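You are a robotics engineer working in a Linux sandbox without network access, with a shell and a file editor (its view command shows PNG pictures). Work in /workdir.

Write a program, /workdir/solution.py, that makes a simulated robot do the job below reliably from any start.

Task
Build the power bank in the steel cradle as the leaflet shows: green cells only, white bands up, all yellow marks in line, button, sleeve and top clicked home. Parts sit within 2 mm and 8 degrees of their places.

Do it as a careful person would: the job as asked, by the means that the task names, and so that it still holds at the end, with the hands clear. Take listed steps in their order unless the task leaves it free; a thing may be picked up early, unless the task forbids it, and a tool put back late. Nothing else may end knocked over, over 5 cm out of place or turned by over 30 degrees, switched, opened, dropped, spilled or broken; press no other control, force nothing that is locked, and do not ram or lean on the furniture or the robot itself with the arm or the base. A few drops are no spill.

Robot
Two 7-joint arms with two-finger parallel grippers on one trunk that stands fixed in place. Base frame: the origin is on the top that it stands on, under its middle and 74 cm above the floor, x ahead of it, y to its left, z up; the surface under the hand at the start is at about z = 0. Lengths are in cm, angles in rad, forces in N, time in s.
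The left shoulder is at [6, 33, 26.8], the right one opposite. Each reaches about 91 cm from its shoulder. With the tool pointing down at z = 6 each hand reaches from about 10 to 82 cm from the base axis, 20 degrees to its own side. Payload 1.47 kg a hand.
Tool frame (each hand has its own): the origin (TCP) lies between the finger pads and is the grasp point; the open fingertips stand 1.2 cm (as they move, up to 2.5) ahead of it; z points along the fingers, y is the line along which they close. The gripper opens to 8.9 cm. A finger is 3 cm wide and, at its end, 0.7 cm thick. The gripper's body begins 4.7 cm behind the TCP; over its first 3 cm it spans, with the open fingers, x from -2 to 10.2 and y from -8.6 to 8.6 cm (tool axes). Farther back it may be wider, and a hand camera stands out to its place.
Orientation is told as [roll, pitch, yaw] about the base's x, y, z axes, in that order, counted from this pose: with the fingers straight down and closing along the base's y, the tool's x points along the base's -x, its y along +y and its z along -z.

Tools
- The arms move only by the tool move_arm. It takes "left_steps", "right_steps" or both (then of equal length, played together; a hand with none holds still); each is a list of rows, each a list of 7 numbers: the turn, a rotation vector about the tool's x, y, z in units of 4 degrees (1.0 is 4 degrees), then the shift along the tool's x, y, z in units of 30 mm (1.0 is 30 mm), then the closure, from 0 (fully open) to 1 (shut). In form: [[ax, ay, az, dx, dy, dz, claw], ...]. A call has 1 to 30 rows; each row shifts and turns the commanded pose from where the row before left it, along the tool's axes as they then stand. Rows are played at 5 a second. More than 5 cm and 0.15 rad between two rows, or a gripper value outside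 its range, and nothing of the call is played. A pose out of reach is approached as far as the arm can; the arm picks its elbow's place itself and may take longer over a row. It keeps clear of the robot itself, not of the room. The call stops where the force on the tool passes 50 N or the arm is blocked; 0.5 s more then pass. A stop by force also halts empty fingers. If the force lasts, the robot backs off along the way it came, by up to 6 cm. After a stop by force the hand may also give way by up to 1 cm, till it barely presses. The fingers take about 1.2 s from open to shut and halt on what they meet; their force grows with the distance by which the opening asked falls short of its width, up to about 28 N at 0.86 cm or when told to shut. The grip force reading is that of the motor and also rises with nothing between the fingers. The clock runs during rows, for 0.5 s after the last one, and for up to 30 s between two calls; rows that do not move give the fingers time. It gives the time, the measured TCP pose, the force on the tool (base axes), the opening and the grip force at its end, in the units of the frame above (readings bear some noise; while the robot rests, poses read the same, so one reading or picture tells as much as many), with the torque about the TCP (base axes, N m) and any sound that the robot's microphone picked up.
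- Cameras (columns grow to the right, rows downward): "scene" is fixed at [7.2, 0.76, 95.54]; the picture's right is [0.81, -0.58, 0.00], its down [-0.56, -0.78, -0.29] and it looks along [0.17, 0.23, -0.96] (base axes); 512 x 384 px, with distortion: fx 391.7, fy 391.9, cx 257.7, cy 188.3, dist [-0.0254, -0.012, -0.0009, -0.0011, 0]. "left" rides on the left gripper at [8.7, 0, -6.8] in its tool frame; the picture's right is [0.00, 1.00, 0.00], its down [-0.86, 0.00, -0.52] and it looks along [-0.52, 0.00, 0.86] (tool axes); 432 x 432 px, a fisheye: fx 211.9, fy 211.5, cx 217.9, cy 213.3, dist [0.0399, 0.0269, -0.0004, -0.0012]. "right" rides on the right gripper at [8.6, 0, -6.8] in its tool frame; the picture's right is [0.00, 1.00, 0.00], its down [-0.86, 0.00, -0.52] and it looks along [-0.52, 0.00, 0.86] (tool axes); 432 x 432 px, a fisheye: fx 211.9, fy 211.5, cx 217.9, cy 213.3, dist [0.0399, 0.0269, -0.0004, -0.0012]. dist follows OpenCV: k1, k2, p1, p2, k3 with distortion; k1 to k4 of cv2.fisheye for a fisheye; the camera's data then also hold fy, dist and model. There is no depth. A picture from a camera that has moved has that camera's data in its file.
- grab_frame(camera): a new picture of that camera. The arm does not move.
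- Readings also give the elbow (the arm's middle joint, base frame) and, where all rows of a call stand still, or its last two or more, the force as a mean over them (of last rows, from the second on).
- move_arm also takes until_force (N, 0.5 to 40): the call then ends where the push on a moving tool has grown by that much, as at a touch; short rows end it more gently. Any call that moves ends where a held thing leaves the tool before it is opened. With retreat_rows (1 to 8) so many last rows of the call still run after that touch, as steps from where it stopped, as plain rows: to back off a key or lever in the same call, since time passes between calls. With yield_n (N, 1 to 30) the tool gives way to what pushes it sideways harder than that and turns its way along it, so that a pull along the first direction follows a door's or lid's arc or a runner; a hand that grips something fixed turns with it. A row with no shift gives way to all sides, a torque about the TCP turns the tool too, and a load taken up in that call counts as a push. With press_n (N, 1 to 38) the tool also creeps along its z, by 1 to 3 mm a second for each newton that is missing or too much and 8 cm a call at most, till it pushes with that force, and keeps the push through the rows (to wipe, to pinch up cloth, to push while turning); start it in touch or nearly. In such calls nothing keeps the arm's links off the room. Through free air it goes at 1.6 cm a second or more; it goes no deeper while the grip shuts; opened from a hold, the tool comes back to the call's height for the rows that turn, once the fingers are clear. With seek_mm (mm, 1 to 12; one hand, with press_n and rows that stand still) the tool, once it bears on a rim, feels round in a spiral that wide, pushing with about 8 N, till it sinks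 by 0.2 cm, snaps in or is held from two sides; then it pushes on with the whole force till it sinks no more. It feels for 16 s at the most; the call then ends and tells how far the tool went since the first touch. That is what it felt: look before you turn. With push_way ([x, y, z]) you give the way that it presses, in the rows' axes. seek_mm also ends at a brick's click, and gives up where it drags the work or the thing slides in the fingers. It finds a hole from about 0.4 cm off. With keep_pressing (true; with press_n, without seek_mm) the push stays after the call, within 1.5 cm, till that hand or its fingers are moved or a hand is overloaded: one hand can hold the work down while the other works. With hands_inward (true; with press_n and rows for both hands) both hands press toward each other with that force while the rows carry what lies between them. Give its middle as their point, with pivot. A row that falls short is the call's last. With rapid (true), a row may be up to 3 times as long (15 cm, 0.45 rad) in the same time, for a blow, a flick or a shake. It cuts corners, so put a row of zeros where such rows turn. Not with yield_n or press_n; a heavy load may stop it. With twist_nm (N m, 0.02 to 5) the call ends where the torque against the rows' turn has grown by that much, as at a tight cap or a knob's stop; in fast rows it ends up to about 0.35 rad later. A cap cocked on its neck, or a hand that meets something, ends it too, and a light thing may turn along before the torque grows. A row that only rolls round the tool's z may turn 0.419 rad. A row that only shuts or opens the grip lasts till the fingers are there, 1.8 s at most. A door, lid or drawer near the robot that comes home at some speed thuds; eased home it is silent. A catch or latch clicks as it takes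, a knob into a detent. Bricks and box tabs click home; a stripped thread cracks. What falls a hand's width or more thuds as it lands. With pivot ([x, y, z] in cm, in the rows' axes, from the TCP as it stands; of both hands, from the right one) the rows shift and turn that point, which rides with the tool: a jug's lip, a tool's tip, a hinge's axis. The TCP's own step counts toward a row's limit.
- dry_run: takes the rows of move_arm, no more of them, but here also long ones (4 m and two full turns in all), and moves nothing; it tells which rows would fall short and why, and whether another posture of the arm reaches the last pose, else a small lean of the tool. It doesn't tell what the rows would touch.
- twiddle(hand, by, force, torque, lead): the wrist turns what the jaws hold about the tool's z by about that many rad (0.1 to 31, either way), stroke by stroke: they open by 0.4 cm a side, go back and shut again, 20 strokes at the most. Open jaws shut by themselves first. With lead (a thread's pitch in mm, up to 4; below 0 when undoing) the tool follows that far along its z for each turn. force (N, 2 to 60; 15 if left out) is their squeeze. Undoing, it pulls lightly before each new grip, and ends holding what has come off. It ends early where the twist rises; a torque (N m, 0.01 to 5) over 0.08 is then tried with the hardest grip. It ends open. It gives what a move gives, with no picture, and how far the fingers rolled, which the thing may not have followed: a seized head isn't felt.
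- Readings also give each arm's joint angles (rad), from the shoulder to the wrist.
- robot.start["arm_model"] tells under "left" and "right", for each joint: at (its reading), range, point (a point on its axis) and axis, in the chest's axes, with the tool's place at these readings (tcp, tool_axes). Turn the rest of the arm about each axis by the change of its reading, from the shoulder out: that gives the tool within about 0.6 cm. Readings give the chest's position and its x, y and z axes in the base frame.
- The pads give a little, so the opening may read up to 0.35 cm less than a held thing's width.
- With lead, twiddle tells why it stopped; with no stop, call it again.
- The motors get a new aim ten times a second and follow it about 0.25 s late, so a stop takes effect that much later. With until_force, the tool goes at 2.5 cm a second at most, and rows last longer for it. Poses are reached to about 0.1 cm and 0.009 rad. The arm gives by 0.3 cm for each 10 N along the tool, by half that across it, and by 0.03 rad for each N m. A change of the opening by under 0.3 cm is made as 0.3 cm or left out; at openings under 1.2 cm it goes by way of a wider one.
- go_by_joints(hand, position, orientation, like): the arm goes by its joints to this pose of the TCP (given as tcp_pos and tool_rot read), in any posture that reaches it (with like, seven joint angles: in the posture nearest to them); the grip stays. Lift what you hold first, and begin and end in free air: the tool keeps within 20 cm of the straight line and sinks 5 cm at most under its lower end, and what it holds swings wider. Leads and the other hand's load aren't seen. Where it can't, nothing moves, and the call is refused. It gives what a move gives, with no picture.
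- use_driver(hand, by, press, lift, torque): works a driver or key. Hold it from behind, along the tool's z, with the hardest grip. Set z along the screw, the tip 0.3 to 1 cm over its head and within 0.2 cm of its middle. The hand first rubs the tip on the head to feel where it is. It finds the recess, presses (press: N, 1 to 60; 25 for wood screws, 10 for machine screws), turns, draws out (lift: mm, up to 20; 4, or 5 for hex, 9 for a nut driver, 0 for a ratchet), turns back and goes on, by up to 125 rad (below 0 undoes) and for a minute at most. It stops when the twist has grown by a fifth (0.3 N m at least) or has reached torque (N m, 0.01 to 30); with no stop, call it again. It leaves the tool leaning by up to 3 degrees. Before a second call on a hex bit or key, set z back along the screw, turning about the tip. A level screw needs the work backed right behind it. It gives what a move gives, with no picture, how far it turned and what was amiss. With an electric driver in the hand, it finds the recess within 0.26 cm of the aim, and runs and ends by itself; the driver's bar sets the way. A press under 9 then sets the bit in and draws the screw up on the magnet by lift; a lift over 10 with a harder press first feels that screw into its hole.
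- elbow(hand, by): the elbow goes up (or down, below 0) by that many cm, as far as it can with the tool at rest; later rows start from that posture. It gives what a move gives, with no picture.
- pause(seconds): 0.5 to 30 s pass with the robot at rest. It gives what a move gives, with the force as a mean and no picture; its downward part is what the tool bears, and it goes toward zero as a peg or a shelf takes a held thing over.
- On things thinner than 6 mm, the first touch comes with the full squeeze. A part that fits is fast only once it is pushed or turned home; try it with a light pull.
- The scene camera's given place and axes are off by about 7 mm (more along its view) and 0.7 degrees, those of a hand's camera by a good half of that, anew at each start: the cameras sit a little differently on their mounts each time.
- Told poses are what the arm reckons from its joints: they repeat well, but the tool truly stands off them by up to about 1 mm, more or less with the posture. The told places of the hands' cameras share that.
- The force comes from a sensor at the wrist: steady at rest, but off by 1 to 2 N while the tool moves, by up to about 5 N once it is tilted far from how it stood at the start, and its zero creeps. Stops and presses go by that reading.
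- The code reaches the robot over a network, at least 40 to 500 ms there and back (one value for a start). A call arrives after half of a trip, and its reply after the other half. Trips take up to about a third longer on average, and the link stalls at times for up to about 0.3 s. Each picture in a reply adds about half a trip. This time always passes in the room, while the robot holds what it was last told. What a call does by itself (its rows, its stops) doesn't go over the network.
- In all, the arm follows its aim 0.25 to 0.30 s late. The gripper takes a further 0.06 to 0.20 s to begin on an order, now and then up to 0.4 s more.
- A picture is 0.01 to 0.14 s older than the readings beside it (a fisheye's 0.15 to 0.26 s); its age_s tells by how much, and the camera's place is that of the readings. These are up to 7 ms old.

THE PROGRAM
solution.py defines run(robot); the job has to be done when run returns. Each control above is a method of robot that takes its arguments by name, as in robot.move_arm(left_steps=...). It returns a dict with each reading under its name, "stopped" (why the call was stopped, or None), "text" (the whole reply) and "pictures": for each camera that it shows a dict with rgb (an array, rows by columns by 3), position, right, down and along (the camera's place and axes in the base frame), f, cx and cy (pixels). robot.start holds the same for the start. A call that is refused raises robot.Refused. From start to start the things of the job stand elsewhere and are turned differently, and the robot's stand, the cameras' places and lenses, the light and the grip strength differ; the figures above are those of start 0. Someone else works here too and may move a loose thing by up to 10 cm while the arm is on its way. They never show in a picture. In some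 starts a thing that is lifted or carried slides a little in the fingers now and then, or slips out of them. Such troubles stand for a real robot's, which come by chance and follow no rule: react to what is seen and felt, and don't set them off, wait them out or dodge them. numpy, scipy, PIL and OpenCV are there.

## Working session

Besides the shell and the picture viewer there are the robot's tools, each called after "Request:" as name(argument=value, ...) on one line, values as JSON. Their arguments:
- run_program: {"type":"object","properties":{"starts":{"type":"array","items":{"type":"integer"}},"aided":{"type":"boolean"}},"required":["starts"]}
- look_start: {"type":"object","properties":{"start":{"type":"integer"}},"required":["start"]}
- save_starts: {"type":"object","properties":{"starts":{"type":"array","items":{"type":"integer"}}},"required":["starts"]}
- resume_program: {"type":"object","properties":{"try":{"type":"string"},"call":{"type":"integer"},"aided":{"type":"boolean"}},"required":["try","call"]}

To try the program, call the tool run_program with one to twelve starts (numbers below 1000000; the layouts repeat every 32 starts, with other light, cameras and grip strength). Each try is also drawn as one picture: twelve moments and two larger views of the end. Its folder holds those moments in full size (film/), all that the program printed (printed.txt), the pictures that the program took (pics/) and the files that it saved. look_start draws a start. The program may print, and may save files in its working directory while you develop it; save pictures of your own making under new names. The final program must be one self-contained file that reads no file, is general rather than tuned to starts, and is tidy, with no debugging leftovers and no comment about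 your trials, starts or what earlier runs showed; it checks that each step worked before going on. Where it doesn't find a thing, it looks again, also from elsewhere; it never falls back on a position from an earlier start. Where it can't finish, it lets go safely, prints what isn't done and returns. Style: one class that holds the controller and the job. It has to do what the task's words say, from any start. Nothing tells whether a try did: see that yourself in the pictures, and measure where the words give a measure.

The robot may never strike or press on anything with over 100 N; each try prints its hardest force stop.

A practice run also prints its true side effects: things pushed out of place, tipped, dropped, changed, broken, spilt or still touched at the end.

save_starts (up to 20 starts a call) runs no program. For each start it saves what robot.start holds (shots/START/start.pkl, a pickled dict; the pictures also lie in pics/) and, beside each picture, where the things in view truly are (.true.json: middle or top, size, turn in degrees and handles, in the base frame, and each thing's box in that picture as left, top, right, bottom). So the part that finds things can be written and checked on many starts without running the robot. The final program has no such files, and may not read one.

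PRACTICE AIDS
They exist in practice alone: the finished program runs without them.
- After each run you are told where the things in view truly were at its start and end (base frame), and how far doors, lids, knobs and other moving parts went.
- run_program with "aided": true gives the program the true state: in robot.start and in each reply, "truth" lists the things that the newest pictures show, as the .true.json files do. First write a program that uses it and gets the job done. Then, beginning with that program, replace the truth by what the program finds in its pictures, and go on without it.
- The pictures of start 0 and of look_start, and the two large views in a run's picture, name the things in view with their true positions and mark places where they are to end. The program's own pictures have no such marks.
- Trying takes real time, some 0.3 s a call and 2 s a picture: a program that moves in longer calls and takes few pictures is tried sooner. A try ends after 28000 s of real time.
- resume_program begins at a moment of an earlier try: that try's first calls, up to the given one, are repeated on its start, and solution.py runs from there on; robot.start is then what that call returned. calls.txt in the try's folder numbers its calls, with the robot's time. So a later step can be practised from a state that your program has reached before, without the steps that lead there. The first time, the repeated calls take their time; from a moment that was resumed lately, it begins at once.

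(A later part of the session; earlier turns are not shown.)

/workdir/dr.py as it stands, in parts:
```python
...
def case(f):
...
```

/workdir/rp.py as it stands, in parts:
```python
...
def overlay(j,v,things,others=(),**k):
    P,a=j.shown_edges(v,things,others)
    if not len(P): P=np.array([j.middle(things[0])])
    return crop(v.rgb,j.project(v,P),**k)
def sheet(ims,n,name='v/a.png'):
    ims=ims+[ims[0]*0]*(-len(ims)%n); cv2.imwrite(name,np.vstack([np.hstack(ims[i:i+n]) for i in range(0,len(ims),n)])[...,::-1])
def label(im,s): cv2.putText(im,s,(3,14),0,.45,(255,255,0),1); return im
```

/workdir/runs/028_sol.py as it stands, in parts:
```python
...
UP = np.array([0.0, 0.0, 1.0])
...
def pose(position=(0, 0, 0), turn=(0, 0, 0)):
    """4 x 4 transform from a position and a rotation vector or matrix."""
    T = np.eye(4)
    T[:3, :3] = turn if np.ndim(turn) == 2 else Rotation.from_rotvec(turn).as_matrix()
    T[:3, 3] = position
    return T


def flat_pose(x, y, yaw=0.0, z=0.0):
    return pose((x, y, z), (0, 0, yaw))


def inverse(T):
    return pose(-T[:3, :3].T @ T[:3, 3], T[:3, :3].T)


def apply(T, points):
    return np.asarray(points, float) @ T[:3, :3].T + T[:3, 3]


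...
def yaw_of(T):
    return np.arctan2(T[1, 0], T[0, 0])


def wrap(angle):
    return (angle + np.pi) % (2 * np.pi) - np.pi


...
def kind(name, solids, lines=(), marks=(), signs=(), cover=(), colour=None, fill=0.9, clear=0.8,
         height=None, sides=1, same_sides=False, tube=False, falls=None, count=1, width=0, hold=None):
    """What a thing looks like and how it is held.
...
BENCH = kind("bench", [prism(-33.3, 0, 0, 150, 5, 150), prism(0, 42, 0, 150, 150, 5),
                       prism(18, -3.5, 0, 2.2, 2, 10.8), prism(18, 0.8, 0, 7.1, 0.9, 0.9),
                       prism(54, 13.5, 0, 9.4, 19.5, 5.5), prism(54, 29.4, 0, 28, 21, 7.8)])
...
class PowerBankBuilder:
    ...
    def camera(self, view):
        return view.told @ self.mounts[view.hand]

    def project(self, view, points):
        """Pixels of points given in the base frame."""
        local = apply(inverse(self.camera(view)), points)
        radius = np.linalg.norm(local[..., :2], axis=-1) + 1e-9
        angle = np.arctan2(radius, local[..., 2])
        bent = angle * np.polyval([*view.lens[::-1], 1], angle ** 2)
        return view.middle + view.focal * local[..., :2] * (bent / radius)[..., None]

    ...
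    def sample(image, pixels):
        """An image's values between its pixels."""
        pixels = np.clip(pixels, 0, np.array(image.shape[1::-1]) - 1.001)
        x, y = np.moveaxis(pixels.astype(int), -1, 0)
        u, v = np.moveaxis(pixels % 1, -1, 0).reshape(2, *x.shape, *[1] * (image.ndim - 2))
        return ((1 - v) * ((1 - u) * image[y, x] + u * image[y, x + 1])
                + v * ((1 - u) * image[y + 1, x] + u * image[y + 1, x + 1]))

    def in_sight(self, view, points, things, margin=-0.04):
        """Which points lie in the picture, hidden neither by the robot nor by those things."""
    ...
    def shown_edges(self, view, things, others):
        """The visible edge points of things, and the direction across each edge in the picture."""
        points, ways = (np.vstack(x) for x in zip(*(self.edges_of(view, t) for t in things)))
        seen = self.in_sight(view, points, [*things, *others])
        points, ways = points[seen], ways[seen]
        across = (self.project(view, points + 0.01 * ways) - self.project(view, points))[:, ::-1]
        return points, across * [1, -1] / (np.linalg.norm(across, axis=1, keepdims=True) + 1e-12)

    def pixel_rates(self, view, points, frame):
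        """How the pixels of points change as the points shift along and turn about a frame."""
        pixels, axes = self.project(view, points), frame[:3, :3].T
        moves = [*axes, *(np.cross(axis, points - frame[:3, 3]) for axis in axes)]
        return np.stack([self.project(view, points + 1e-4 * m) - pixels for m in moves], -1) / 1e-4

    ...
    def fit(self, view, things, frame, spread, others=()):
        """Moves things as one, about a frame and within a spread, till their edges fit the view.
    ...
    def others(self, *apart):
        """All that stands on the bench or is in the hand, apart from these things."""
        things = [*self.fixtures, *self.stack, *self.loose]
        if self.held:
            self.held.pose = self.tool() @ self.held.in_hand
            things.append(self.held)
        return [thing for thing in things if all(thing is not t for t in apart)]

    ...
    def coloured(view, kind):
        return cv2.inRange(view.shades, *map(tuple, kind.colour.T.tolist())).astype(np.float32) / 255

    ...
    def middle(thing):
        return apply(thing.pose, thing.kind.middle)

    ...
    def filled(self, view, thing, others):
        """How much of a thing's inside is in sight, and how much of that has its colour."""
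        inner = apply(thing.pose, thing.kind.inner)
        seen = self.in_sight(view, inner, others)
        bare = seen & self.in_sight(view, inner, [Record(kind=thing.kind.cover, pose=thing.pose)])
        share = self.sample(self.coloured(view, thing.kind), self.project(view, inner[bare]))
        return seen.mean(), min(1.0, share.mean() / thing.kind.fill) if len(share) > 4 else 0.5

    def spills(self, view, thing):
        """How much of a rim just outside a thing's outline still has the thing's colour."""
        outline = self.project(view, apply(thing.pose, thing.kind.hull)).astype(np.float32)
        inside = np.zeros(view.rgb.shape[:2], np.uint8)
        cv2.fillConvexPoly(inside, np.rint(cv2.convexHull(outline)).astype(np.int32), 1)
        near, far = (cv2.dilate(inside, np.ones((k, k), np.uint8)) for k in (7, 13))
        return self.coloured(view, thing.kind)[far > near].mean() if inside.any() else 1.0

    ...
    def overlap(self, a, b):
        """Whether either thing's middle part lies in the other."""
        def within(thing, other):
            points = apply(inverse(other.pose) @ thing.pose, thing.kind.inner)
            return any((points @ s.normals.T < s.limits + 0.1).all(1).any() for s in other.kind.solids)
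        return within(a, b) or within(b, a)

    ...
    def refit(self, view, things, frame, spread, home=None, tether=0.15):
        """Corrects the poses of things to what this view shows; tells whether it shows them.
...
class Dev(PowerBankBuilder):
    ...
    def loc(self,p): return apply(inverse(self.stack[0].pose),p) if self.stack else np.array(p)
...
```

```bash
cd /workdir; cat src/m1.py
```

```text
    # ------------------------------------------------------------------ the link to the robot

    def call(self, control, **arguments):
        reply = getattr(self.robot, control)(**arguments)
        self.state.update(reply)
        self.clicks += "snap" in reply["text"]
        return reply

    def reading(self, name, hand=None):
        return np.array(self.state[f"{hand or self.hand}_{name}"], float)

    def joints(self, hand=None):
        return self.reading("joint angles", hand)

    def tool(self, hand=None):
        turn = Rotation.from_euler("xyz", self.reading("tool_rot", hand)).as_matrix()
        return pose(self.reading("tcp_pos", hand), turn @ TOOL_DOWN)

    def opening(self, hand=None):
        return float(np.clip(self.reading("opening", hand), 0, FULL_OPENING))

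    def rows(self, goal, step=2.0):
        """Rows of move_arm for the straight line from the tool's pose to the goal."""
        here = self.tool()
        turn, shift = turn_between(here, goal), goal[:3, 3] - here[:3, 3]
        count = int(min(29, max(np.linalg.norm(shift) / step, np.linalg.norm(turn) / 0.1))) + 1
        rows = []
        for i in range(count):
            axes = here[:3, :3] @ Rotation.from_rotvec(turn * i / count).as_matrix()
            row = [*np.degrees(turn / count) / 4, *axes.T @ shift / count / 3, self.claw[self.hand]]
            rows.append([float(value) for value in row])
        return rows

    def play(self, rows, **options):
        return self.call("move_arm", **{f"{self.hand}_steps": rows}, **options)

    def still(self, count):
        return [[0.0] * 6 + [self.claw[self.hand]] for _ in range(count)]

    def line(self, goal, step=2.0, **options):
        return self.play(self.rows(goal, step), **options)

    def set_fingers(self, opening):
        self.claw[self.hand] = float(np.clip(1 - opening / FULL_OPENING, 0, 1))
        return self.play(self.still(2))

    # ------------------------------------------------------------------ kinematics

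    def read_arm(self, hand):
        """The arm's joint axes, tool pose and body with all joints at zero."""
        model = self.robot.start["arm_model"][hand]
        chest = pose(self.state["chest position"], np.transpose(self.state["chest axes"]))
        arm = Record(limits=np.array(model["range"]), points=apply(chest, model["point"]),
                     axes=np.array(model["axis"]) @ chest[:3, :3].T,
                     tool=chest @ pose(model["tcp"], np.transpose(model["tool_axes"])),
                     usual=np.array(model["at"]), rest=None, trail=[], shunned=[])
        arm.limits[4] = np.clip(arm.limits[4], -FOREARM_ROLL, FOREARM_ROLL)
        arm.axes /= np.linalg.norm(arm.axes, axis=1)[:, None]
        links = self.links(arm, -np.array([model["at"]]))[0]
        arm.points = np.array([apply(T, p) for T, p in zip(links[1:], arm.points)])
        arm.axes = np.round([T[:3, :3] @ a for T, a in zip(links[1:], arm.axes)])
        arm.tool = links[7] @ arm.tool
        arm.tool[:3, :3] = np.round(arm.tool[:3, :3])
        arm.foot = arm.points[0] * [1, 1, 0]
        mirror = [1, np.sign(arm.foot[1]), 1]
        parts = [beads(arm.foot + np.multiply(a, mirror), arm.foot + np.multiply(b, mirror), r)
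                 for _, a, b, r in ARM_CAPSULES]
        arm.spheres = np.vstack(parts)
        arm.link = np.repeat([capsule[0] for capsule in ARM_CAPSULES], [len(p) for p in parts])
        return arm

    @staticmethod
    def links(arm, postures):
        """For each posture, the displacement of the foot and of each of the seven links."""
        moves = np.tile(np.eye(4), (len(postures), 8, 1, 1))
        for i, (axis, point) in enumerate(zip(arm.axes, arm.points)):
            joint = moves[:, i + 1].copy()
            joint[:, :3, :3] = spin(axis, postures[:, i])
            joint[:, :3, 3] = point - joint[:, :3, :3] @ point
            moves[:, i + 1] = moves[:, i] @ joint
        return moves

    def tools_at(self, postures, hand=None):
        arm = self.arms[hand or self.hand]
        return self.links(arm, np.atleast_2d(postures))[:, 7] @ arm.tool

    def postures_for(self, goal, last_joint=None):
        """Postures that put the tool at the goal, in closed form for many last joint angles."""
        arm = self.arms[self.hand]
        shoulder, elbow, wrist = arm.points[[0, 3, 5]]
        way = arm.axes[0, 2]
        q7 = np.linspace(*arm.limits[6], 240) if last_joint is None else last_joint
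        move = goal @ inverse(arm.tool)
        back = spin(arm.axes[6], -q7)
        R6 = move[:3, :3] @ back
        reach = shoulder - apply(move, back @ (wrist - arm.points[6]) + arm.points[6])
        fore, upper = wrist - elbow, shoulder - elbow
        with np.errstate(invalid="ignore"):
            bend = (fore @ fore + upper @ upper - (reach ** 2).sum(1)) / 2
            bend = np.arccos(bend / np.linalg.norm(fore) / np.linalg.norm(upper))
            q4 = (np.arctan2(*upper[::2]) - np.arctan2(*fore[::2])) % (2 * np.pi) - bend
            u = np.einsum("nji,nj->ni", R6, reach)
            v = spin(arm.axes[3], -q4) @ upper - fore
            spread = np.arccos(v[:, 2] / np.hypot(u[:, 0], u[:, 2]))
        found = []
        for wrist_side, shoulder_side in itertools.product((1, -1), repeat=2):
            q6 = np.arctan2(-u[:, 0], u[:, 2]) + wrist_side * spread
            w = np.einsum("nij,nj->ni", spin(arm.axes[5], q6), u)
            q5 = way * (np.arctan2(v[:, 1], v[:, 0]) - np.arctan2(w[:, 1], w[:, 0]))
            R3 = R6 @ spin(arm.axes[5], -q6) @ spin(arm.axes[4], -q5) @ spin(arm.axes[3], -q4)
            q2 = shoulder_side * np.arccos(np.clip(R3[:, 2, 2], -1, 1))
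            q1 = way * np.arctan2(shoulder_side * R3[:, 1, 2], shoulder_side * R3[:, 0, 2])
            q3 = way * np.arctan2(shoulder_side * R3[:, 2, 1], -shoulder_side * R3[:, 2, 0])
            found.append(np.column_stack([wrap(q1), q2, wrap(q3), q4, wrap(q5), wrap(q6), q7]))
        found = np.vstack(found)
        return found[self.within_limits(found)]

    def within_limits(self, postures):
        low, high = self.arms[self.hand].limits.T
        return ((postures > low + 0.05) & (postures < high - 0.05)).all(1)

    def follow(self, postures, goal):
        """The postures after the least joint motion to a nearby goal, and which got there."""
        arm = self.arms[self.hand]
        postures = postures.copy()
        for _ in range(4):
            links = self.links(arm, postures)
            tools = links[:, 7] @ arm.tool
            turn = Rotation.from_matrix(goal[:3, :3] @ tools[:, :3, :3].transpose(0, 2, 1))
            error = np.hstack([(goal[:3, 3] - tools[:, :3, 3]) / 20, turn.as_rotvec()])
            axes = np.einsum("nijk,ik->nij", links[:, 1:, :3, :3], arm.axes)
            points = np.einsum("nijk,ik->nij", links[:, 1:, :3, :3], arm.points)
            lever = tools[:, None, :3, 3] - points - links[:, 1:, :3, 3]
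            J = np.concatenate([np.cross(axes, lever) / 20, axes], 2)
            normal = J.transpose(0, 2, 1) @ J + 1e-3 * np.eye(6)
            postures += (J @ np.linalg.solve(normal, error[..., None]))[..., 0]
        return postures, (np.abs(error).max(1) < 3e-3) & self.within_limits(postures)

    # ------------------------------------------------------------------ keeping clear

    @staticmethod
    def hand_spheres(opening):
        """The gripper and its camera as spheres in the tool frame, the finger pads last."""
        tip, pad = tip_ahead(opening), opening / 2
        body = [beads((0, -3, -6.9), (0, 3, -6.9), 2.3), beads((0, -2.5, -10), (0, 2.5, -10), 3.2),
                beads((2, 0, -12.5), (8, 0, -8.5), 1.5), [[9.4, 0, -8.0, 2.6]]]
        pads = []
        for side in (1, -1):
            knuckle = (0, side * (pad + 2.6), tip - 6.1)
            body.append(beads((0, side * 3.5, -9.1), knuckle, 1.6))
            body.append(beads(knuckle, (0, side * (pad + 1.1), tip - 4.4), 1.4))
            for back, r in ((0.3, 0.38), (0.9, 0.4), (1.6, 0.45), (2.4, 0.5), (3.2, 0.6)):
                pads.append(np.linspace((r - 1.55, side * (pad + r), tip - back, r),
                                        (1.55 - r, side * (pad + r), tip - back, r), 4))
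        return np.vstack(body), np.vstack(pads)

    def body_spheres(self, hand, posture=None):
        """An arm and its gripper as spheres in the base frame, as it stands or in a posture."""
        arm = self.arms[hand]
        links = self.links(arm, (self.joints(hand) if posture is None else posture)[None])[0]
        own = [[*apply(links[i], s[:3]), s[3]] for i, s in zip(arm.link, arm.spheres)]
        gripper = np.vstack(self.hand_spheres(self.opening(hand)))
        tool = self.tool(hand) if posture is None else links[7] @ arm.tool
        gripper[:, :3] = apply(tool, gripper[:, :3])
        return np.vstack([own, gripper])

    def surroundings(self, opening, ignore=(), load=None):
        """All that a clearance test needs: the moving spheres and the things in their way."""
        body, pads = self.hand_spheres(opening)
        fine = pads if load is None else np.vstack([pads, load])
        boxes = [(thing.pose @ pose(solid.middle), solid.half)
                 for thing in self.others(self.held, *ignore) for solid in thing.kind.solids]
        other = OTHER[self.hand]
        fixed = np.vstack([self.body_spheres(other, self.arms[other].rest),
                           *(beads(*capsule) for capsule in MAST_CAPSULES)])
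        feet = np.vstack([beads(arm.foot + a, arm.foot + b, radius)
                          for arm in self.arms.values() for a, b, radius in FOOT_CAPSULES])
        moving = np.vstack([body, fine])
        return Record(spheres=moving, fine=np.arange(len(moving)) >= len(body),
                      fixed=fixed, feet=feet,
                      into=np.reshape([inverse(T) for T, _ in boxes], (-1, 4, 4)),
                      half=np.reshape([half for _, half in boxes], (-1, 3)))

    @staticmethod
    def box_gaps(centres, world):
        """Distance from each point to the nearest box."""
        into = world.into[:, :3].astype(np.float32)
        local = centres.reshape(-1, 3).astype(np.float32) @ into[:, :, :3].reshape(-1, 3).T
        beyond = np.abs(local.reshape(len(local), len(into), 3) + into[:, :, 3]) - world.half.astype("f")
        np.maximum(beyond, 0, out=beyond)
        squares = np.einsum("nbk,nbk->nb", beyond, beyond).min(1, initial=1e4)
        return np.sqrt(squares).reshape(centres.shape[:-1])

    @staticmethod
    def sphere_gaps(a, a_radii, b, b_radii):
        """Least gap between two sets of spheres, for each posture."""
        square = ((a * a).sum(-1)[..., None] + (b * b).sum(-1)[..., None, :]
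                  - 2 * a @ np.swapaxes(b, -1, -2))
        return (np.sqrt(np.maximum(square, 0)) - a_radii[:, None] - b_radii).min((-1, -2))

    def hand_room(self, tools, world):
        """Spare room (cm) round the gripper and its load; below zero it is too close."""
        centres = world.spheres[:, :3] @ tools[:, :3, :3].transpose(0, 2, 1) + tools[:, None, :3, 3]
        gaps = self.box_gaps(centres, world)
        gaps = np.where(world.fine, gaps, np.minimum(gaps, centres[..., 2]))
        return (gaps - world.spheres[:, 3] - np.where(world.fine, 0.15, 0.5)).min(1)

    def handiness(self, postures, links):
        """How far (about cm) postures are from a low elbow, a wound-up shoulder or a raised tool."""
        arm = self.arms[self.hand]
        elbow = links[:, 4, 2] @ np.r_[arm.points[3], 1]
        tools = links[:, 7] @ arm.tool
        return np.min([elbow - np.interp(postures[:, 3], (1.0, 1.8), (33, 42)),
                       15 * (2.5 - np.abs(postures[:, 0] + postures[:, 2])),
                       30 * (-tools[:, 2, 2] - 0.1), tools[:, 0, 3] + 12], axis=0)

    def arm_room(self, postures, world):
        """Spare room (cm) between the arm and the room, the other arm and itself."""
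        arm = self.arms[self.hand]
        links = self.links(arm, postures)
        tools = links[:, 7] @ arm.tool
        chosen = ~world.fine | (np.arange(len(world.fine)) % 3 == 0)
        gripper = (world.spheres - np.outer(world.fine, (0, 0, 0, FINGER_LEEWAY)))[chosen]
        own = links[:, arm.link]
        centres = np.concatenate([
            (own[..., :3, :3] @ arm.spheres[:, :3, None])[..., 0] + own[..., :3, 3],
            gripper[:, :3] @ tools[:, :3, :3].transpose(0, 2, 1) + tools[:, None, :3, 3]], 1)
        radii = np.concatenate([arm.spheres[:, 3], gripper[:, 3]])
        link = np.concatenate([arm.link, np.full(len(gripper), 7)])
        swing = (link > 1) & (link < 7)
        gaps = np.minimum(self.box_gaps(centres[:, swing], world), centres[:, swing, 2] - 0.7)
        room = (gaps - radii[swing] - np.where(link[swing] < 5, ELBOW_GAP, WRIST_GAP)).min(1)
        room = np.minimum(room, self.handiness(postures, links))
        near = world.fixed[np.linalg.norm(world.fixed[:, :2] - arm.foot[:2], axis=1) < 85]
        for outer, fixed in ((link > 1, near), (link > 4, world.feet)):
            room = np.minimum(room, self.sphere_gaps(centres[:, outer], radii[outer],
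                                                     fixed[:, :3], fixed[:, 3]) - 2.5)
        for outer, inner in ((link >= 6, link <= 3), (link == 5, link <= 2), (link == 7, link == 4),
                             (link == 7, (link == 5) & (radii > 3.9)), (link == 3, link == 0)):
            room = np.minimum(room, self.sphere_gaps(centres[:, outer], radii[outer],
                                                     centres[:, inner], radii[inner]) - SELF_GAP)
        for shunned in arm.shunned:
            room = np.minimum(room, 20 * (np.abs((postures - shunned) * JOINT_WEIGHTS).max(1) - 0.15))
        return room

    def posture_along(self, way, world, near):
        """The roomiest handy posture at way[0] from which the tool can go that way, or None."""
        if self.hand_room(np.array(way), world).min() < 0:
            return None
        postures = self.postures_for(way[-1])
        effort = np.linalg.norm((postures - near) * JOINT_WEIGHTS, axis=1)
        postures = postures[np.argsort(effort)][:480:3]
        room = np.full(len(postures), 4.0)
        low, high = self.arms[self.hand].limits.T
        for goal in way[::-1]:
            if len(postures):
                before = postures
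                postures, good = self.follow(before, goal)
                slack = 15 * np.minimum(postures - low, high - postures).min(1)
                room = np.minimum(np.minimum(room, slack), self.arm_room(postures, world))
                good &= (room > LEAST_ROOM) & (np.abs(postures - before).max(1) < 0.4)
                postures, room = postures[good], room[good]
        if not len(postures):
            return None
        cost = (np.linalg.norm((postures - near) * JOINT_WEIGHTS, axis=1)
                + 2 * (1 - room / 4) ** 2 + 3 * np.maximum(0.5 - room, 0))
        return Record(posture=postures[cost.argmin()], cost=cost.min(), room=room[cost.argmin()])

    def route(self, start, goal, world):
        """Postures to pass through, by two trees grown toward each other; None if there is none."""
        def spare(postures):
            tools = self.tools_at(postures)
            lowest = (tools[:, 2, :3] @ world.spheres[:, :3].T + tools[:, 2, 3:] - world.spheres[:, 3]).min(1)
            lean = np.arccos(np.clip(-tools[:, 2, 2], -1, 1))
            return np.min([self.arm_room(postures, world), self.hand_room(tools, world) - 1.0,
                           lowest - CLEAR_HEIGHT + 1.0, 20 * (most_lean + 0.7 * freedom - lean),
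                           highest + 35 * freedom - tools[:, 2, 3]], axis=0)

        ends, freedom = np.array([start, goal]), 0.0
        most_lean = np.arccos(np.clip(-self.tools_at(ends)[:, 2, 2], -1, 1)).max() + 0.35
        highest = self.tools_at(ends)[:, 2, 3].max() + 8
        allowed = np.minimum(spare(ends), 0) - 0.05

        def free_share(a, b, slack=0.0):
            count = int(np.abs((b - a) * JOINT_WEIGHTS).max() / 0.03) + 2
            postures = np.linspace(a, b, count)
            away = np.abs((postures[:, None] - ends) * JOINT_WEIGHTS).max(2)
            needed = (allowed * np.clip(1.5 - away / 0.3, 0, 1)).min(1) - slack
            for first in range(0, count, 20):
                part = slice(first, first + 20)
                blocked = np.flatnonzero(spare(postures[part]) < needed[part])
                if len(blocked):
                    return max(first + blocked[0] - 2, 0) / (count - 1)
            return 1.0

        def grow(tree, target, slack=0.0):
            tips = np.array([branch[-1] for branch in tree])
            branch = tree[np.linalg.norm((tips - target) * JOINT_WEIGHTS, axis=1).argmin()]
            share = free_share(branch[-1], target, slack)
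            if share > 0:
                branch = branch + [branch[-1] + share * (target - branch[-1])]
                tree.append(branch)
            return branch, share == 1

        low, high = self.arms[self.hand].limits.T
        trees, path = ([[start]], [[goal]]), [start, goal]
        trail = self.arms[self.hand].trail[::-1]  # the way the arm came is tried early, and again later
        way_back = {**dict(zip(range(0, 22, 2), trail)), **dict(zip(range(400, 460, 2), trail))}
        if free_share(start, goal) == 1:
            return path
        for attempt in range(1500):
            freedom, tree, slack = min(1.0, attempt / 400), trees[attempt % 2], 0.0
            if attempt in way_back:
                target, slack = way_back[attempt], 0.6 * freedom
            elif attempt > 60 and attempt % 4 < 2:
                target = tree[self.random.integers(len(tree))][-1] + self.random.normal(0, 0.3, 7)
            else:
                target = start + self.random.uniform(-0.1, 1.1) * (goal - start)
                target += self.random.normal(0, min(0.08 + attempt / 100, 0.5 + freedom), 7)
            near, _ = grow(tree, np.clip(target, low + 0.06, high - 0.06), slack)
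            far, met = grow(trees[1 - attempt % 2], near[-1])
            if met:
                path = (near + far[-2::-1])[::-1 if attempt % 2 else 1]
                break
        else:
            return None
        short = [path.pop(0)]
        while path:
            last = next((i for i in range(len(path) - 1, 0, -1)
                         if free_share(short[-1], path[i]) == 1), 0)
            short.append(path[last])
            path = path[last + 1:]
        return short

    def move_joints(self, posture, halvings=2):
        """One short leg of a route; tells whether the arm has taken that posture."""
        T, before = self.tools_at(posture)[0], self.joints()
        angles = Rotation.from_matrix(T[:3, :3] @ TOOL_DOWN).as_euler("xyz")
        try:
            reply = self.call("go_by_joints", hand=self.hand, position=T[:3, 3].tolist(),
                              orientation=angles.tolist(), like=posture.tolist())
        except self.robot.Refused:
            if halvings:
                return all(self.move_joints(part, halvings - 1) for part in ((before + posture) / 2, posture))
            self.arms[self.hand].shunned.append(posture)
            return False
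        self.arms[self.hand].trail.append(before)
        self.check_hold()
        if reply["stopped"] and "left the tool" not in reply["stopped"]:
            self.arms[self.hand].shunned.append(0.5 * (self.joints() + posture))
            self.move_joints(before)
            return False
        off = self.joints() - posture
        if abs(posture[1]) < 0.15:  # with the upper arm upright, joints 1 and 3 share one axis
            off[[0, 2]] = off[0] + off[2]
        return not reply["stopped"] and np.abs(off).max() < 0.3

    def travel(self, goal, world):
        """Takes the arm to a posture by a free route, in short legs that keep to that route."""
        for _ in range(4):
            path = self.route(self.joints(), goal, world)
            if path is None:
                break
            legs = [np.linspace(a, b, int(np.abs((b - a) * JOINT_WEIGHTS).max() / 0.6) + 2)[1:]
                    for a, b in zip(path, path[1:])]
            if all(self.move_joints(posture) for posture in np.vstack(legs)):
                return
        self.arms[self.hand].shunned.append(goal)
        raise Setback("there is no free route for the arm")
```

```bash
cd /workdir; cp -r src src_v27; cat > tmp_list.py <<'E'
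from dr import *
np.set_printoptions(precision=2,suppress=True)
for f in sorted(glob.glob('cases/*')):
    j,views,step,t=case(f)
    c=j.stack[0].pose[:3,3]
    print(f[6:-4],step.kind.name,len(j.stack),t and (j.loc(t['centre']),t['tilt'],round(wrap(np.radians(t['yaw'])-yaw_of(j.stack[0].pose))*57.3)),[int(np.linalg.norm(j.camera(v)[:3,3]-c)) for v in views])
E
python3 tmp_list.py; cat rp.py | head -60
```

```text
028_3011_17 shell 1 (array([0.01, 0.04, 3.4 ]), 0, 0) [22, 29, 44, 31, 30, 35, 30, 28]
028_3027_17 shell 1 (array([-0.19, -0.04,  3.4 ]), 0, 0) [25, 28, 34, 31, 33, 32, 44, 30]
029_3008_59 cap 6 (array([ 9.21, -4.23,  0.8 ]), 169, -61) [23, 28, 29, 27]
029_3008_90 cap 6 (array([ 4.93, 12.4 ,  1.2 ]), 159, -98) [24, 29, 32, 31]
029_3033_20 cell 2 (array([ 1.2 , 11.85,  0.91]), 90, 178) [28, 28, 22, 25]
029_3033_35 cell 3 (array([  7.67, -12.68,   0.9 ]), 90, -86) [29, 28, 25, 29]
029_3033_62 cell 4 (array([-0.92,  1.03,  5.21]), 0, 135) [28, 28, 23, 28]
029_3033_83 cell 5 (array([-1.63, -4.31,  4.91]), 0, 175) [28, 28, 29, 32]
029_3034_146 board 7 (array([-0.14, -0.02,  9.5 ]), 0, 1) [25, 29, 26, 29]
029_3034_155 button 8 (array([ -3.83, -20.01,   0.6 ]), 90, 161) [25, 32, 33, 31]
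029_3034_219 button 8 (array([ -8.74, -11.03,   0.61]), 90, -9) [27, 28, 31, 33]
029_3034_258 sleeve 9 (array([-1.14, -0.09,  9.5 ]), 29, -91) [29, 29, 31, 32]
029_3034_48 cap 6 (array([ -0.31, -11.95,   0.8 ]), 169, 40) [24, 28, 32, 29]
029_3034_92 cap 6 (array([-8.07, -4.97,  0.81]), 169, -91) [25, 29, 31, 23]
029_3035_103 top 10 (array([8.53, 1.05, 0.6 ]), 180, 174) [28, 28, 31, 32]
029_3035_67 sleeve 9 (array([-8.62, -3.11,  2.5 ]), 90, -18) [29, 29, 28, 26]
029_3035_82 sleeve 9 (array([-11.23, -25.94,   2.5 ]), 90, 9) [29, 29, 30, 34]
029_3036_63 board 7 (array([-0.6 ,  0.2 ,  9.99]), 12, 1) [25, 28, 28, 30]
029_3037_115 cap 6 (array([  9.97, -24.58,   2.2 ]), 90, 141) [24, 29, 31, 32]
029_3041_22 cell 2 (array([-14.4 ,  -0.61,   0.89]), 90, -85) [27, 28, 27, 28]
029_3041_37 cell 3 (array([9.71, 3.62, 0.89]), 90, -126) [29, 29, 29, 32]
029_3041_70 cell 4 (array([-3.19, 11.02,  0.89]), 90, -22) [28, 23, 30, 32]
029_3044_79 top 10 (array([ 0.07, -0.07,  9.79]), 0, 0) [26, 28, 33, 30]
029_3047_81 top 10 (array([ 0.17, -0.08,  9.81]), 0, 0) [23, 25, 26, 39, 33, 34]
029_3050_106 button 8 (array([ -4.19, -12.35,   0.59]), 90, -138) [25, 30, 28, 33]
029_3050_130 sleeve 9 (array([-15.64,  -0.34,   2.5 ]), 90, 99) [30, 28, 32, 27]
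029_3050_145 sleeve 9 (array([-18.61, -19.  ,   2.49]), 90, -42) [29, 30, 32, 31]
029_3050_53 board 7 (array([0.12, 0.06, 9.49]), 0, 0) [24, 28, 27, 25]
029_3050_62 button 8 (array([  3.48, -20.17,   0.59]), 90, 74) [25, 31, 28, 32]
029_3055_17 shell 1 (array([0.04, 0.02, 3.4 ]), 0, 0) [29, 24, 27, 37, 28, 27, 34, 35]
029_3062_16 shell 1 (array([-0.42, -0.  ,  3.8 ]), 10, -1) [21, 26, 33, 30, 40, 22, 40, 31]
import os; os.environ['OMP_NUM_THREADS']='1'; os.environ['OPENBLAS_NUM_THREADS']='1'
import pickle,time,sys,glob,importlib.util
import numpy as np,cv2
cv2.setNumThreads(1); np.set_printoptions(precision=2,suppress=True,linewidth=200)
def module(path='solution.py'):
    spec=importlib.util.spec_from_file_location('sol',path); m=importlib.util.module_from_spec(spec); sys.modules['sol']=m; spec.loader.exec_module(m); m.time=time; return m
class Stop(Exception): pass
class Fake:
    class Refused(Exception): pass
    def __init__(s,start,log,upto): s.start=start; s.log=log; s.i=0; s.upto=upto
    def __getattr__(s,name):
        def f(**a):
            if s.i>=min(s.upto,len(s.log)): raise Stop('end')
            c,b,r=s.log[s.i]
            if c!=name: raise Stop(f'diverged at {s.i}: {name} vs {c}')
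            s.i+=1
            if r is None: raise s.Refused("refused")
            return r
        return f
def logof(run): return pickle.load(open(glob.glob(f'runs/*{run}*/log.pkl')[-1],'rb'))
def replay(run,upto=9999,path='solution.py',quiet=True,hook=None):
    m=module(path); start,log=logof(run); j=m.Dev(Fake(start,log,upto))
    if quiet: j.say=lambda *a:None
    if hook: hook(m,j)
    try: j.build()
    except Stop as e: print('stop:',e)
    return m,j
def crop(rgb,uv,half=None,size=300,gamma=.7,dots=True):
    c=((uv.max(0)+uv.min(0))/2); h=half or np.ptp(uv,axis=0).max()/2+14; z=size/(2*h)
    M=np.array([[z,0,size/2-z*c[0]],[0,z,size/2-z*c[1]]],float)
    im=cv2.warpAffine((255*(np.clip(rgb,0,255)/255.)**gamma).astype(np.uint8),M,(size,size),flags=cv2.INTER_CUBIC)
    if dots:
        for p in uv@M[:,:2].T+M[:,2]: cv2.circle(im,(int(p[0]*8),int(p[1]*8)),8,(255,0,0),-1,shift=3)
    return im
def overlay(j,v,things,others=(),**k):
    P,a=j.shown_edges(v,things,others)
    if not len(P): P=np.array([j.middle(things[0])])
    return crop(v.rgb,j.project(v,P),**k)
def sheet(ims,n,name='v/a.png'):
    ims=ims+[ims[0]*0]*(-len(ims)%n); cv2.imwrite(name,np.vstack([np.hstack(ims[i:i+n]) for i in range(0,len(ims),n)])[...,::-1])
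def label(im,s): cv2.putText(im,s,(3,14),0,.45,(255,255,0),1); return im
```

```bash
cd /workdir; cat > tmp_vote.py <<'E'
from dr import *
from scipy.ndimage import gaussian_filter,maximum_filter
def spots(j,views,kind,place):
    span=np.arange(-7,7.1,.5)
    grid=place*(1,1,0)+np.stack(np.meshgrid(span,span,np.arange(.25,15,.5)),-1); P=grid.reshape(-1,3); O=j.others()
    seen=np.array([j.in_sight(v,P,O,0.1) for v in views]); col=np.array([j.sample(j.coloured(v,kind),j.project(v,P)) for v in views])
    votes=((seen*col).sum(0)/np.maximum(seen.sum(0),2))**3
    b=gaussian_filter(votes.reshape(grid.shape[:3]),0.3*np.cbrt(np.ptp(kind.hull,axis=0).prod())/.5,mode='constant')
    pk=(b==maximum_filter(b,5))&(b>.03)
    o=np.argsort(-b[pk])[:4]
    return grid[pk][o],b[pk][o]
for f in sorted(glob.glob('cases/*')):
    j,views,step,t=case(f); c=np.array(t['centre'])
    vs=[v for v in views if j.in_sight(v,c[None]+UP*.5,[])[0]]; vs=sorted(vs,key=lambda v:np.linalg.norm(j.camera(v)[:3,3]-c))[:4]
    t0=time.time() if 0 else 0
    S,b=spots(j,vs,step.kind,c+(1.3,-2.1,0))
    print(f[6:-4],step.kind.name,j.loc(c),t['tilt'],len(vs),[(np.round(s-c,1).tolist(),round(float(x),2)) for s,x in zip(S[:3],b)])
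E
python3 tmp_vote.py
```

```text
028_3011_17 shell [0.01 0.04 3.4 ] 0 4 [([-0.2, 0.4, 1.4], 0.59)]
028_3027_17 shell [-0.19 -0.04  3.4 ] 0 4 [([0.3, -0.1, 0.8], 0.59), ([6.8, 0.4, 7.4], 0.06), ([-5.2, 1.9, 8.4], 0.03)]
029_3008_59 cap [ 9.21 -4.23  0.8 ] 169 3 [([0.3, -0.1, 1.0], 0.93), ([1.3, 4.4, 1.4], 0.16), ([7.3, 4.9, 1.4], 0.14)]
029_3008_90 cap [ 4.93 12.4   1.2 ] 159 3 [([-0.2, -0.6, 1.0], 0.9), ([-2.2, 2.9, 10.6], 0.82), ([3.3, -2.1, 1.6], 0.8)]
029_3033_20 cell [ 1.2  11.85  0.91] 90 4 [([-0.2, 0.4, 0.4], 0.59), ([0.8, 1.4, 5.8], 0.1), ([-4.2, -2.1, 7.8], 0.08)]
029_3033_35 cell [  7.67 -12.68   0.9 ] 90 4 [([-0.2, -0.1, 0.4], 0.59), ([-0.7, 4.4, 9.8], 0.04), ([3.8, -4.6, 12.8], 0.03)]
029_3033_62 cell [-0.92  1.03  5.21] 0 4 [([0.3, -0.1, 1.0], 0.29), ([5.8, -8.6, -2.4], 0.27), ([-2.7, -2.6, 8.6], 0.03)]
029_3033_83 cell [-1.63 -4.31  4.91] 0 4 [([-0.2, -0.1, -1.2], 0.46), ([0.3, -5.6, 1.8], 0.17), ([1.3, -4.1, 3.8], 0.14)]
029_3034_146 board [-0.14 -0.02  9.5 ] 0 4 [([-1.2, -0.6, -0.2], 0.3)]
029_3034_155 button [ -3.83 -20.01   0.6 ] 90 4 [([0.3, -0.1, 0.2], 0.64), ([5.3, -0.1, 12.6], 0.05), ([0.8, -1.1, 13.6], 0.04)]
029_3034_219 button [ -8.74 -11.03   0.61] 90 4 [([0.3, -0.1, 0.2], 0.65), ([3.8, 0.9, 11.2], 0.05), ([4.3, 1.4, 12.6], 0.05)]
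029_3034_258 sleeve [-1.14 -0.09  9.5 ] 29 4 [([1.3, -0.6, 1.2], 0.37)]
029_3034_48 cap [ -0.31 -11.95   0.8 ] 169 4 [([0.3, -0.6, 1.0], 0.86), ([1.8, -5.6, 10.0], 0.22), ([3.3, -8.1, 2.0], 0.2)]
029_3034_92 cap [-8.07 -4.97  0.81] 169 4 [([-0.2, -0.6, 1.0], 0.87), ([7.8, -8.6, 13.4], 0.36), ([2.3, -8.6, 2.0], 0.32)]
029_3035_103 top [8.53 1.05 0.6 ] 180 4 [([-0.2, 3.9, 5.2], 0.39), ([6.8, 3.4, 2.6], 0.35), ([-2.2, 0.4, 0.6], 0.34)]
029_3035_67 sleeve [-8.62 -3.11  2.5 ] 90 4 [([0.3, -0.1, 0.2], 0.8)]
029_3035_82 sleeve [-11.23 -25.94   2.5 ] 90 4 [([0.3, -0.1, 0.2], 0.83)]
029_3036_63 board [-0.6   0.2   9.99] 12 4 [([-1.2, -0.6, -0.2], 0.4)]
029_3037_115 cap [  9.97 -24.58   2.2 ] 90 4 [([-3.2, 3.9, 11.6], 0.84), ([-0.2, -0.6, 2.0], 0.33), ([5.3, 3.9, 9.0], 0.19)]
029_3041_22 cell [-14.4   -0.61   0.89] 90 2 [([0.3, 0.4, 0.8], 0.67), ([-4.7, -8.1, 11.8], 0.03)]
029_3041_37 cell [9.71 3.62 0.89] 90 4 [([0.8, 0.4, 0.4], 0.64), ([0.8, 0.4, 8.8], 0.07), ([-4.7, 0.4, 7.8], 0.05)]
029_3041_70 cell [-3.19 11.02  0.89] 90 4 [([0.3, -1.1, 0.4], 0.55), ([-1.2, 2.4, 0.8], 0.27)]
029_3044_79 top [ 0.07 -0.07  9.79] 0 4 [([0.3, 1.9, 0.4], 0.35), ([-0.7, -1.6, 0.4], 0.33), ([2.8, 2.4, -7.0], 0.26)]
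029_3047_81 top [ 0.17 -0.08  9.81] 0 2 [([3.3, 2.4, -7.0], 0.42), ([-0.2, -1.1, 0.9], 0.4), ([0.3, 1.9, 0.4], 0.37)]
029_3050_106 button [ -4.19 -12.35   0.59] 90 4 [([0.3, -0.1, 0.2], 0.65)]
029_3050_130 sleeve [-15.64  -0.34   2.5 ] 90 4 [([-0.2, -0.1, 0.8], 0.81)]
029_3050_145 sleeve [-18.61 -19.     2.49] 90 4 [([-0.2, -0.1, 0.8], 0.62)]
029_3050_53 board [0.12 0.06 9.49] 0 4 [([-0.7, -0.1, -0.2], 0.29), ([-0.7, -5.1, 3.8], 0.04)]
029_3050_62 button [  3.48 -20.17   0.59] 90 4 [([0.3, -0.1, 0.2], 0.64)]
029_3055_17 shell [0.04 0.02 3.4 ] 0 4 [([0.3, 0.4, 0.8], 0.64), ([1.8, -6.1, 6.4], 0.07), ([6.8, 3.9, 9.4], 0.03)]
029_3062_16 shell [-0.42 -0.    3.8 ] 10 4 [([-0.2, -0.1, 1.0], 0.63), ([7.3, 0.9, 8.4], 0.03)]
```

```bash
cd /workdir; cat > tmp_seek.py <<'E'
from dr import *
import sys,time
from scipy.ndimage import gaussian_filter,maximum_filter
def spots(j,views,kind,place):
    span=np.arange(-7,7.1,.5)
    grid=place*(1,1,0)+np.stack(np.meshgrid(span,span,np.arange(.25,15,.5)),-1); P=grid.reshape(-1,3); O=j.others()
    seen=np.array([j.in_sight(v,P,O,0.1) for v in views]); col=np.array([j.sample(j.coloured(v,kind),j.project(v,P)) for v in views])
    votes=((seen*col).sum(0)/np.maximum(seen.sum(0),2))**3
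    b=gaussian_filter(votes.reshape(grid.shape[:3]),0.3*np.cbrt(np.ptp(kind.hull,axis=0).prod())/.5,mode='constant')
    pk=(b==maximum_filter(b,5))&(b>.1)
    return grid[pk][np.argsort(-b[pk])[:3]]
def shift_scores(j,view,colour,kind,guess,shifts,others):
    edge,across=j.shown_edges(view,[Record(kind=kind,pose=guess)],others)
    inner=apply(guess,kind.inner[::3]); inner=inner[j.in_sight(view,inner,others)]
    if len(edge)<12 or len(inner)<4: return np.full(len(shifts),0.5)
    edge,across=edge[::1+len(edge)//110],across[::1+len(edge)//110]
    points=np.vstack([edge,inner]); rates=j.pixel_rates(view,points,np.eye(4))[...,:3]
    pixels=j.project(view,points)+(rates@shifts.T).transpose(2,0,1)
    x,y=np.clip(np.rint(pixels),0,view.size-1).astype(int).transpose(2,0,1)
    way=np.rint(np.arctan2(across[:,1],across[:,0])*8/np.pi).astype(int)%8
    score=view.edges[way,y[:,:len(edge)],x[:,:len(edge)]].mean(1,dtype=np.float32)
    return score+0.5*np.minimum(colour[y[:,len(edge):],x[:,len(edge):]].mean(1)/kind.fill,1)
def search(j,views,kind,guesses,others,dbg=None):
    cols=[j.coloured(v,kind) for v in views]; mid=pose(kind.middle)
    for reach,n,turn,keep,copies in ((1.5,11,.15,25,6),(.6,7,.1,12,8),(.3,5,.05,6,10),(.15,5,0,3,0)):
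        shifts=np.array(list(itertools.product(np.linspace(-reach,reach,n),repeat=3))); found=[]
        for g in guesses:
            s=sum(shift_scores(j,v,c,kind,g,shifts,others) for v,c in zip(views,cols))/len(views)
            T=pose(shifts[s.argmax()])@g
            if not any(o.kind is kind and j.overlap(Record(kind=kind,pose=T),o) for o in others): found.append((s.max(),T))
        best=sorted(found,key=lambda e:-e[0])[:keep]
        if dbg and best: dbg(best)
        guesses=[T@mid@pose(turn=j.random.normal(0,turn,3)*(i>0))@inverse(mid) for _,T in best for i in range(copies+1)]
    out=[]
    for g in guesses:
        t=Record(kind=kind,pose=g)
        for v in views*3:
            j.refit(v,[t],pose(j.middle(t)),[.15]*3+[.05]*3)
        S=[j.fit(v,[t],pose(j.middle(t)),[.03]*3+[.005]*3,others) for v in views]
        t.sup=[s.support/kind.clear if s else 0 for s in S]; t.fill=[j.filled(v,t,others) for v in views]; t.spill=[j.spills(v,t) for v in views]
        t.q=np.mean([a*min(1,f[1]/.8) for a,f in zip(t.sup,t.fill)]); out.append(t)
    return max(out,key=lambda t:t.q,default=None)
def turns(j,kind,n):
    R=[]
    for i in range(n):
        rest=pose(turn=(j.random.choice([0,0,np.pi/2,np.pi]),0,0))
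        R.append(pose(turn=[*j.random.normal(0,.25,2),0])@flat_pose(0,0,j.random.uniform(0,2*np.pi))@rest)
    return R
if __name__=='__main__':
  ODD='3011_17 3027_17 3055_17 3062_16 3047_81 3044_79 3050_53 3034_146 3036_63 3033_62 3033_83 3034_258 3008_90 3037_115 3035_103'.split()
  ims=[]
  for f in sorted(glob.glob('cases/*')):
    if not any(o in f for o in (sys.argv[1:] or ODD)): continue
    j,views,step,t=case(f); c=np.array(t['centre']); kind=step.kind
    vs=[v for v in views if j.in_sight(v,c[None]+UP*.5,[])[0]]; vs=sorted(vs,key=lambda v:np.linalg.norm(j.camera(v)[:3,3]-c))[:3]
    O=[o for o in j.others() if np.linalg.norm(j.middle(o)-c)<15 or o.kind is BENCH]
    print(f[6:-4],kind.name,j.loc(c),t['tilt'],len(vs)); R=[]
    for s in spots(j,vs,kind,c+(1.3,-2.1,0)):
        t0=time.process_time(); L=[]
        G=[pose(s)@T@pose(-kind.middle) for T in turns(j,kind,300)]
        r=search(j,vs,kind,G,O,lambda b:L.append('%.2f/%.1f'%(b[0][0],np.linalg.norm(apply(b[0][1],kind.middle)-c))))
        if r: R.append(r); print('    ',s-c,L,'->',j.middle(r)-c,'tilt %.0f q %.2f'%(np.degrees(np.arccos(r.pose[2,2])),r.q),np.array(r.sup),np.array(r.fill)[:,1],np.array(r.spill),'%.0fs'%(time.process_time()-t0))
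    r=max(R,key=lambda r:r.q,default=None)
    if r: ims+=[rp.label(rp.overlay(j,v,[r],O,size=200),f[10:-4]) for v in (vs+vs)[:3]]
  rp.sheet(ims,9)
E
python3 tmp_seek.py
```

```text
028_3011_17 shell [0.01 0.04 3.4 ] 0 3
     [-0.2  -0.1   1.35] ['1.03/0.5', '1.13/0.6', '1.20/0.7', '1.23/0.7'] -> [-0.08 -0.13 -0.62] tilt 170 q 0.89 [0.88 0.94 0.85] [0.96 0.98 0.9 ] [0.   0.   0.13] 18s
028_3027_17 shell [-0.19 -0.04  3.4 ] 0 3
     [ 0.3  -0.1   0.85] ['1.02/0.4', '1.10/0.5', '1.12/0.1', '1.16/0.1'] -> [-0.05 -0.11 -0.13] tilt 2 q 0.94 [1.03 0.79 0.99] [1.   0.95 0.84] [0. 0. 0.] 18s
029_3008_90 cap [ 4.93 12.4   1.2 ] 159 3
     [-0.2  -0.6   1.05] ['1.07/0.3', '1.21/0.1', '1.22/0.3', '1.27/0.3'] -> [ 0.19 -0.25  0.12] tilt 160 q 0.89 [0.77 0.82 1.07] [1. 1. 1.] [0.04 0.05 0.11] 14s
     [-2.2   2.9  10.55] ['0.75/11.4', '0.78/9.0', '0.86/8.6', '0.88/8.4'] -> [-1.62  2.17  8.06] tilt 125 q 0.49 [0.97 0.5  0.  ] [1.  1.  0.5] [0.59 0.19 0.8 ] 10s
     [ 3.3  -2.1   1.55] ['0.82/4.6', '0.93/5.6', '1.01/5.6', '1.02/5.8'] -> [ 4.18 -3.76 -0.4 ] tilt 128 q 0.51 [0.6  0.   0.93] [1.  0.5 1. ] [0.56 0.23 0.6 ] 10s
029_3033_62 cell [-0.92  1.03  5.21] 0 3
     [ 5.3  -8.1  -2.45] ['0.41/11.7', '0.53/10.7', '0.58/10.7', '0.60/10.9'] -> [ 5.92 -8.78 -2.5 ] tilt 100 q 0.31 [0.27 0.34 0.39] [0.79 0.74 0.73] [0.16 0.14 0.06] 10s
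     [-0.2  -0.6   2.55] ['0.86/1.1', '0.97/0.5', '1.01/0.5', '1.06/0.1'] -> [0.13 0.08 0.07] tilt 3 q 0.78 [0.82 0.89 0.94] [0.85 0.56 0.76] [0.22 0.28 0.27] 13s
029_3033_83 cell [-1.63 -4.31  4.91] 0 3
     [-0.2  -0.1  -1.65] ['1.08/0.5', '1.17/0.2', '1.20/0.1', '1.21/0.0'] -> [ 0.02  0.02 -0.  ] tilt 1 q 1.02 [1.14 0.85 1.06] [0.87 0.8  1.  ] [0.   0.   0.09] 12s
029_3034_146 board [-0.14 -0.02  9.5 ] 0 3
     [-1.2  -0.6  -0.25] ['1.20/1.5', '1.31/2.0', '1.34/1.5', '1.38/1.6'] -> [ 0.01 -0.13 -1.37] tilt 179 q 1.15 [1.17 1.25 1.03] [0.8  0.85 1.  ] [0. 0. 0.] 13s
029_3034_258 sleeve [-1.14 -0.09  9.5 ] 29 3
     [ 1.3  -1.1   1.25] ['1.00/0.2', '1.16/0.3', '1.25/0.2', '1.32/0.2'] -> [-0.04 -0.15 -0.17] tilt 151 q 1.03 [1.1  1.05 0.95] [1. 1. 1.] [0. 0. 0.] 16s
029_3035_103 top [8.53 1.05 0.6 ] 180 3
     [2.3  3.9  2.65] ['0.95/5.6', '0.99/5.9', '1.03/6.0', '1.07/6.1'] -> [2.85 5.16 1.54] tilt 113 q 0.76 [0.92 0.87 0.49] [1. 1. 1.] [0.53 0.63 0.57] 19s
     [-2.2  -0.1   0.65] ['0.99/0.9', '1.27/0.2', '1.31/0.3', '1.33/0.4'] -> [-0.03 -0.2  -0.32] tilt 176 q 0.65 [0.71 0.61 0.63] [1.   0.98 1.  ] [0.01 0.01 0.01] 20s
     [6.8  3.4  2.65] ['0.94/6.6', '1.01/6.3', '0.99/6.5', '1.00/6.4'] -> [5.26 3.55 0.81] tilt 14 q 0.59 [0.62 0.41 0.76] [1. 1. 1.] [0.14 0.16 0.19] 18s
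029_3036_63 board [-0.6   0.2   9.99] 12 3
     [-1.2  -0.1  -0.25] ['1.19/1.6', '1.24/1.2', '1.33/2.6', '1.35/1.9'] -> [-0.7  -0.24 -1.77] tilt 151 q 1.08 [0.99 1.11 1.15] [0.87 1.   1.  ] [0.06 0.   0.15] 13s
029_3037_115 cap [  9.97 -24.58   2.2 ] 90 3
     [-3.2   3.9  11.55] ['0.77/13.4', '0.80/14.2', '0.82/14.3', '0.83/13.6'] -> [-1.61  5.94 12.31] tilt 66 q 0.42 [0.24 1.01 0.  ] [1.   0.88 0.5 ] [0.79 0.85 1.  ] 10s
     [-0.2  -0.6   2.05] ['0.70/1.0', '0.80/1.1', '0.96/0.3', '1.02/0.3'] -> [-0.17 -0.08  0.1 ] tilt 90 q 0.47 [0.85 1.   1.02] [1.   0.44 0.02] [0. 0. 0.] 12s
     [-4.7  -4.6  12.05] ['0.74/15.2', '0.82/14.7', '0.83/14.9', '0.85/14.6'] -> [-7.   -3.55 12.6 ] tilt 31 q 0.51 [0.25 0.74 0.53] [1.   1.   0.87] [0.24 0.72 0.33] 11s
029_3044_79 top [ 0.07 -0.07  9.79] 0 3
     [0.3  1.4  0.95] ['1.04/0.2', '1.21/0.1', '1.21/0.1', '1.27/0.1'] -> [ 0.1   0.05 -0.13] tilt 2 q 0.92 [0.96 0.79 1.01] [1. 1. 1.] [0.09 0.16 0.02] 20s
     [-0.7  -1.6   0.95] ['1.07/0.3', '1.18/0.1', '1.25/0.2', '1.28/0.1'] -> [ 0.1   0.05 -0.13] tilt 2 q 0.92 [0.96 0.79 1.01] [1. 1. 1.] [0.09 0.16 0.02] 17s
     [ 1.3   3.4  -6.05] ['0.76/7.2', '0.92/8.7', '0.82/7.2', '0.82/7.4'] -> [ 1.54  2.7  -6.8 ] tilt 89 q 0.40 [0.42 0.65 0.22] [1.  1.  0.5] [0.63 0.36 0.41] 15s
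029_3047_81 top [ 0.17 -0.08  9.81] 0 2
     [ 3.3   2.4  -7.05] ['0.96/9.4', '1.04/10.0', '1.05/9.9', '1.04/8.2'] -> [ 2.17  2.05 -7.68] tilt 88 q 0.57 [0.53 0.61] [1.   0.99] [0.47 0.24] 12s
     [-0.2  -1.1   0.95] ['1.09/0.1', '1.24/0.2', '1.28/0.1', '1.31/0.1'] -> [ 0.07  0.02 -0.04] tilt 1 q 1.00 [1.02 0.98] [1. 1.] [0.05 0.  ] 13s
     [0.3  1.9  0.45] ['0.94/0.4', '1.22/0.1', '1.20/0.1', '1.22/0.1'] -> [ 0.06  0.   -0.05] tilt 1 q 1.00 [1.01 0.99] [1. 1.] [0.05 0.  ] 12s
029_3050_53 board [0.12 0.06 9.49] 0 3
     [-1.2  -0.1  -0.25] ['1.21/1.5', '1.35/1.5', '1.39/1.5', '1.47/1.6'] -> [-0.13 -0.03 -1.71] tilt 168 q 1.23 [1.18 1.25 1.25] [1.   1.   0.92] [0.   0.02 0.  ] 13s
029_3055_17 shell [0.04 0.02 3.4 ] 0 3
     [0.3  0.4  0.85] ['1.05/0.4', '1.09/0.1', '1.12/0.7', '1.15/0.6'] -> [ 0.11 -0.07 -0.7 ] tilt 170 q 0.88 [0.9  0.76 0.98] [1.   1.   0.96] [0.   0.01 0.  ] 18s
029_3062_16 shell [-0.42 -0.    3.8 ] 10 3
     [-0.2  -0.1   0.95] ['0.97/0.6', '1.05/0.1', '1.08/0.5', '1.09/0.5'] -> [ 0.11  0.1  -0.46] tilt 172 q 0.87 [0.9  0.89 0.82] [0.96 1.   1.  ] [0. 0. 0.] 17s
```

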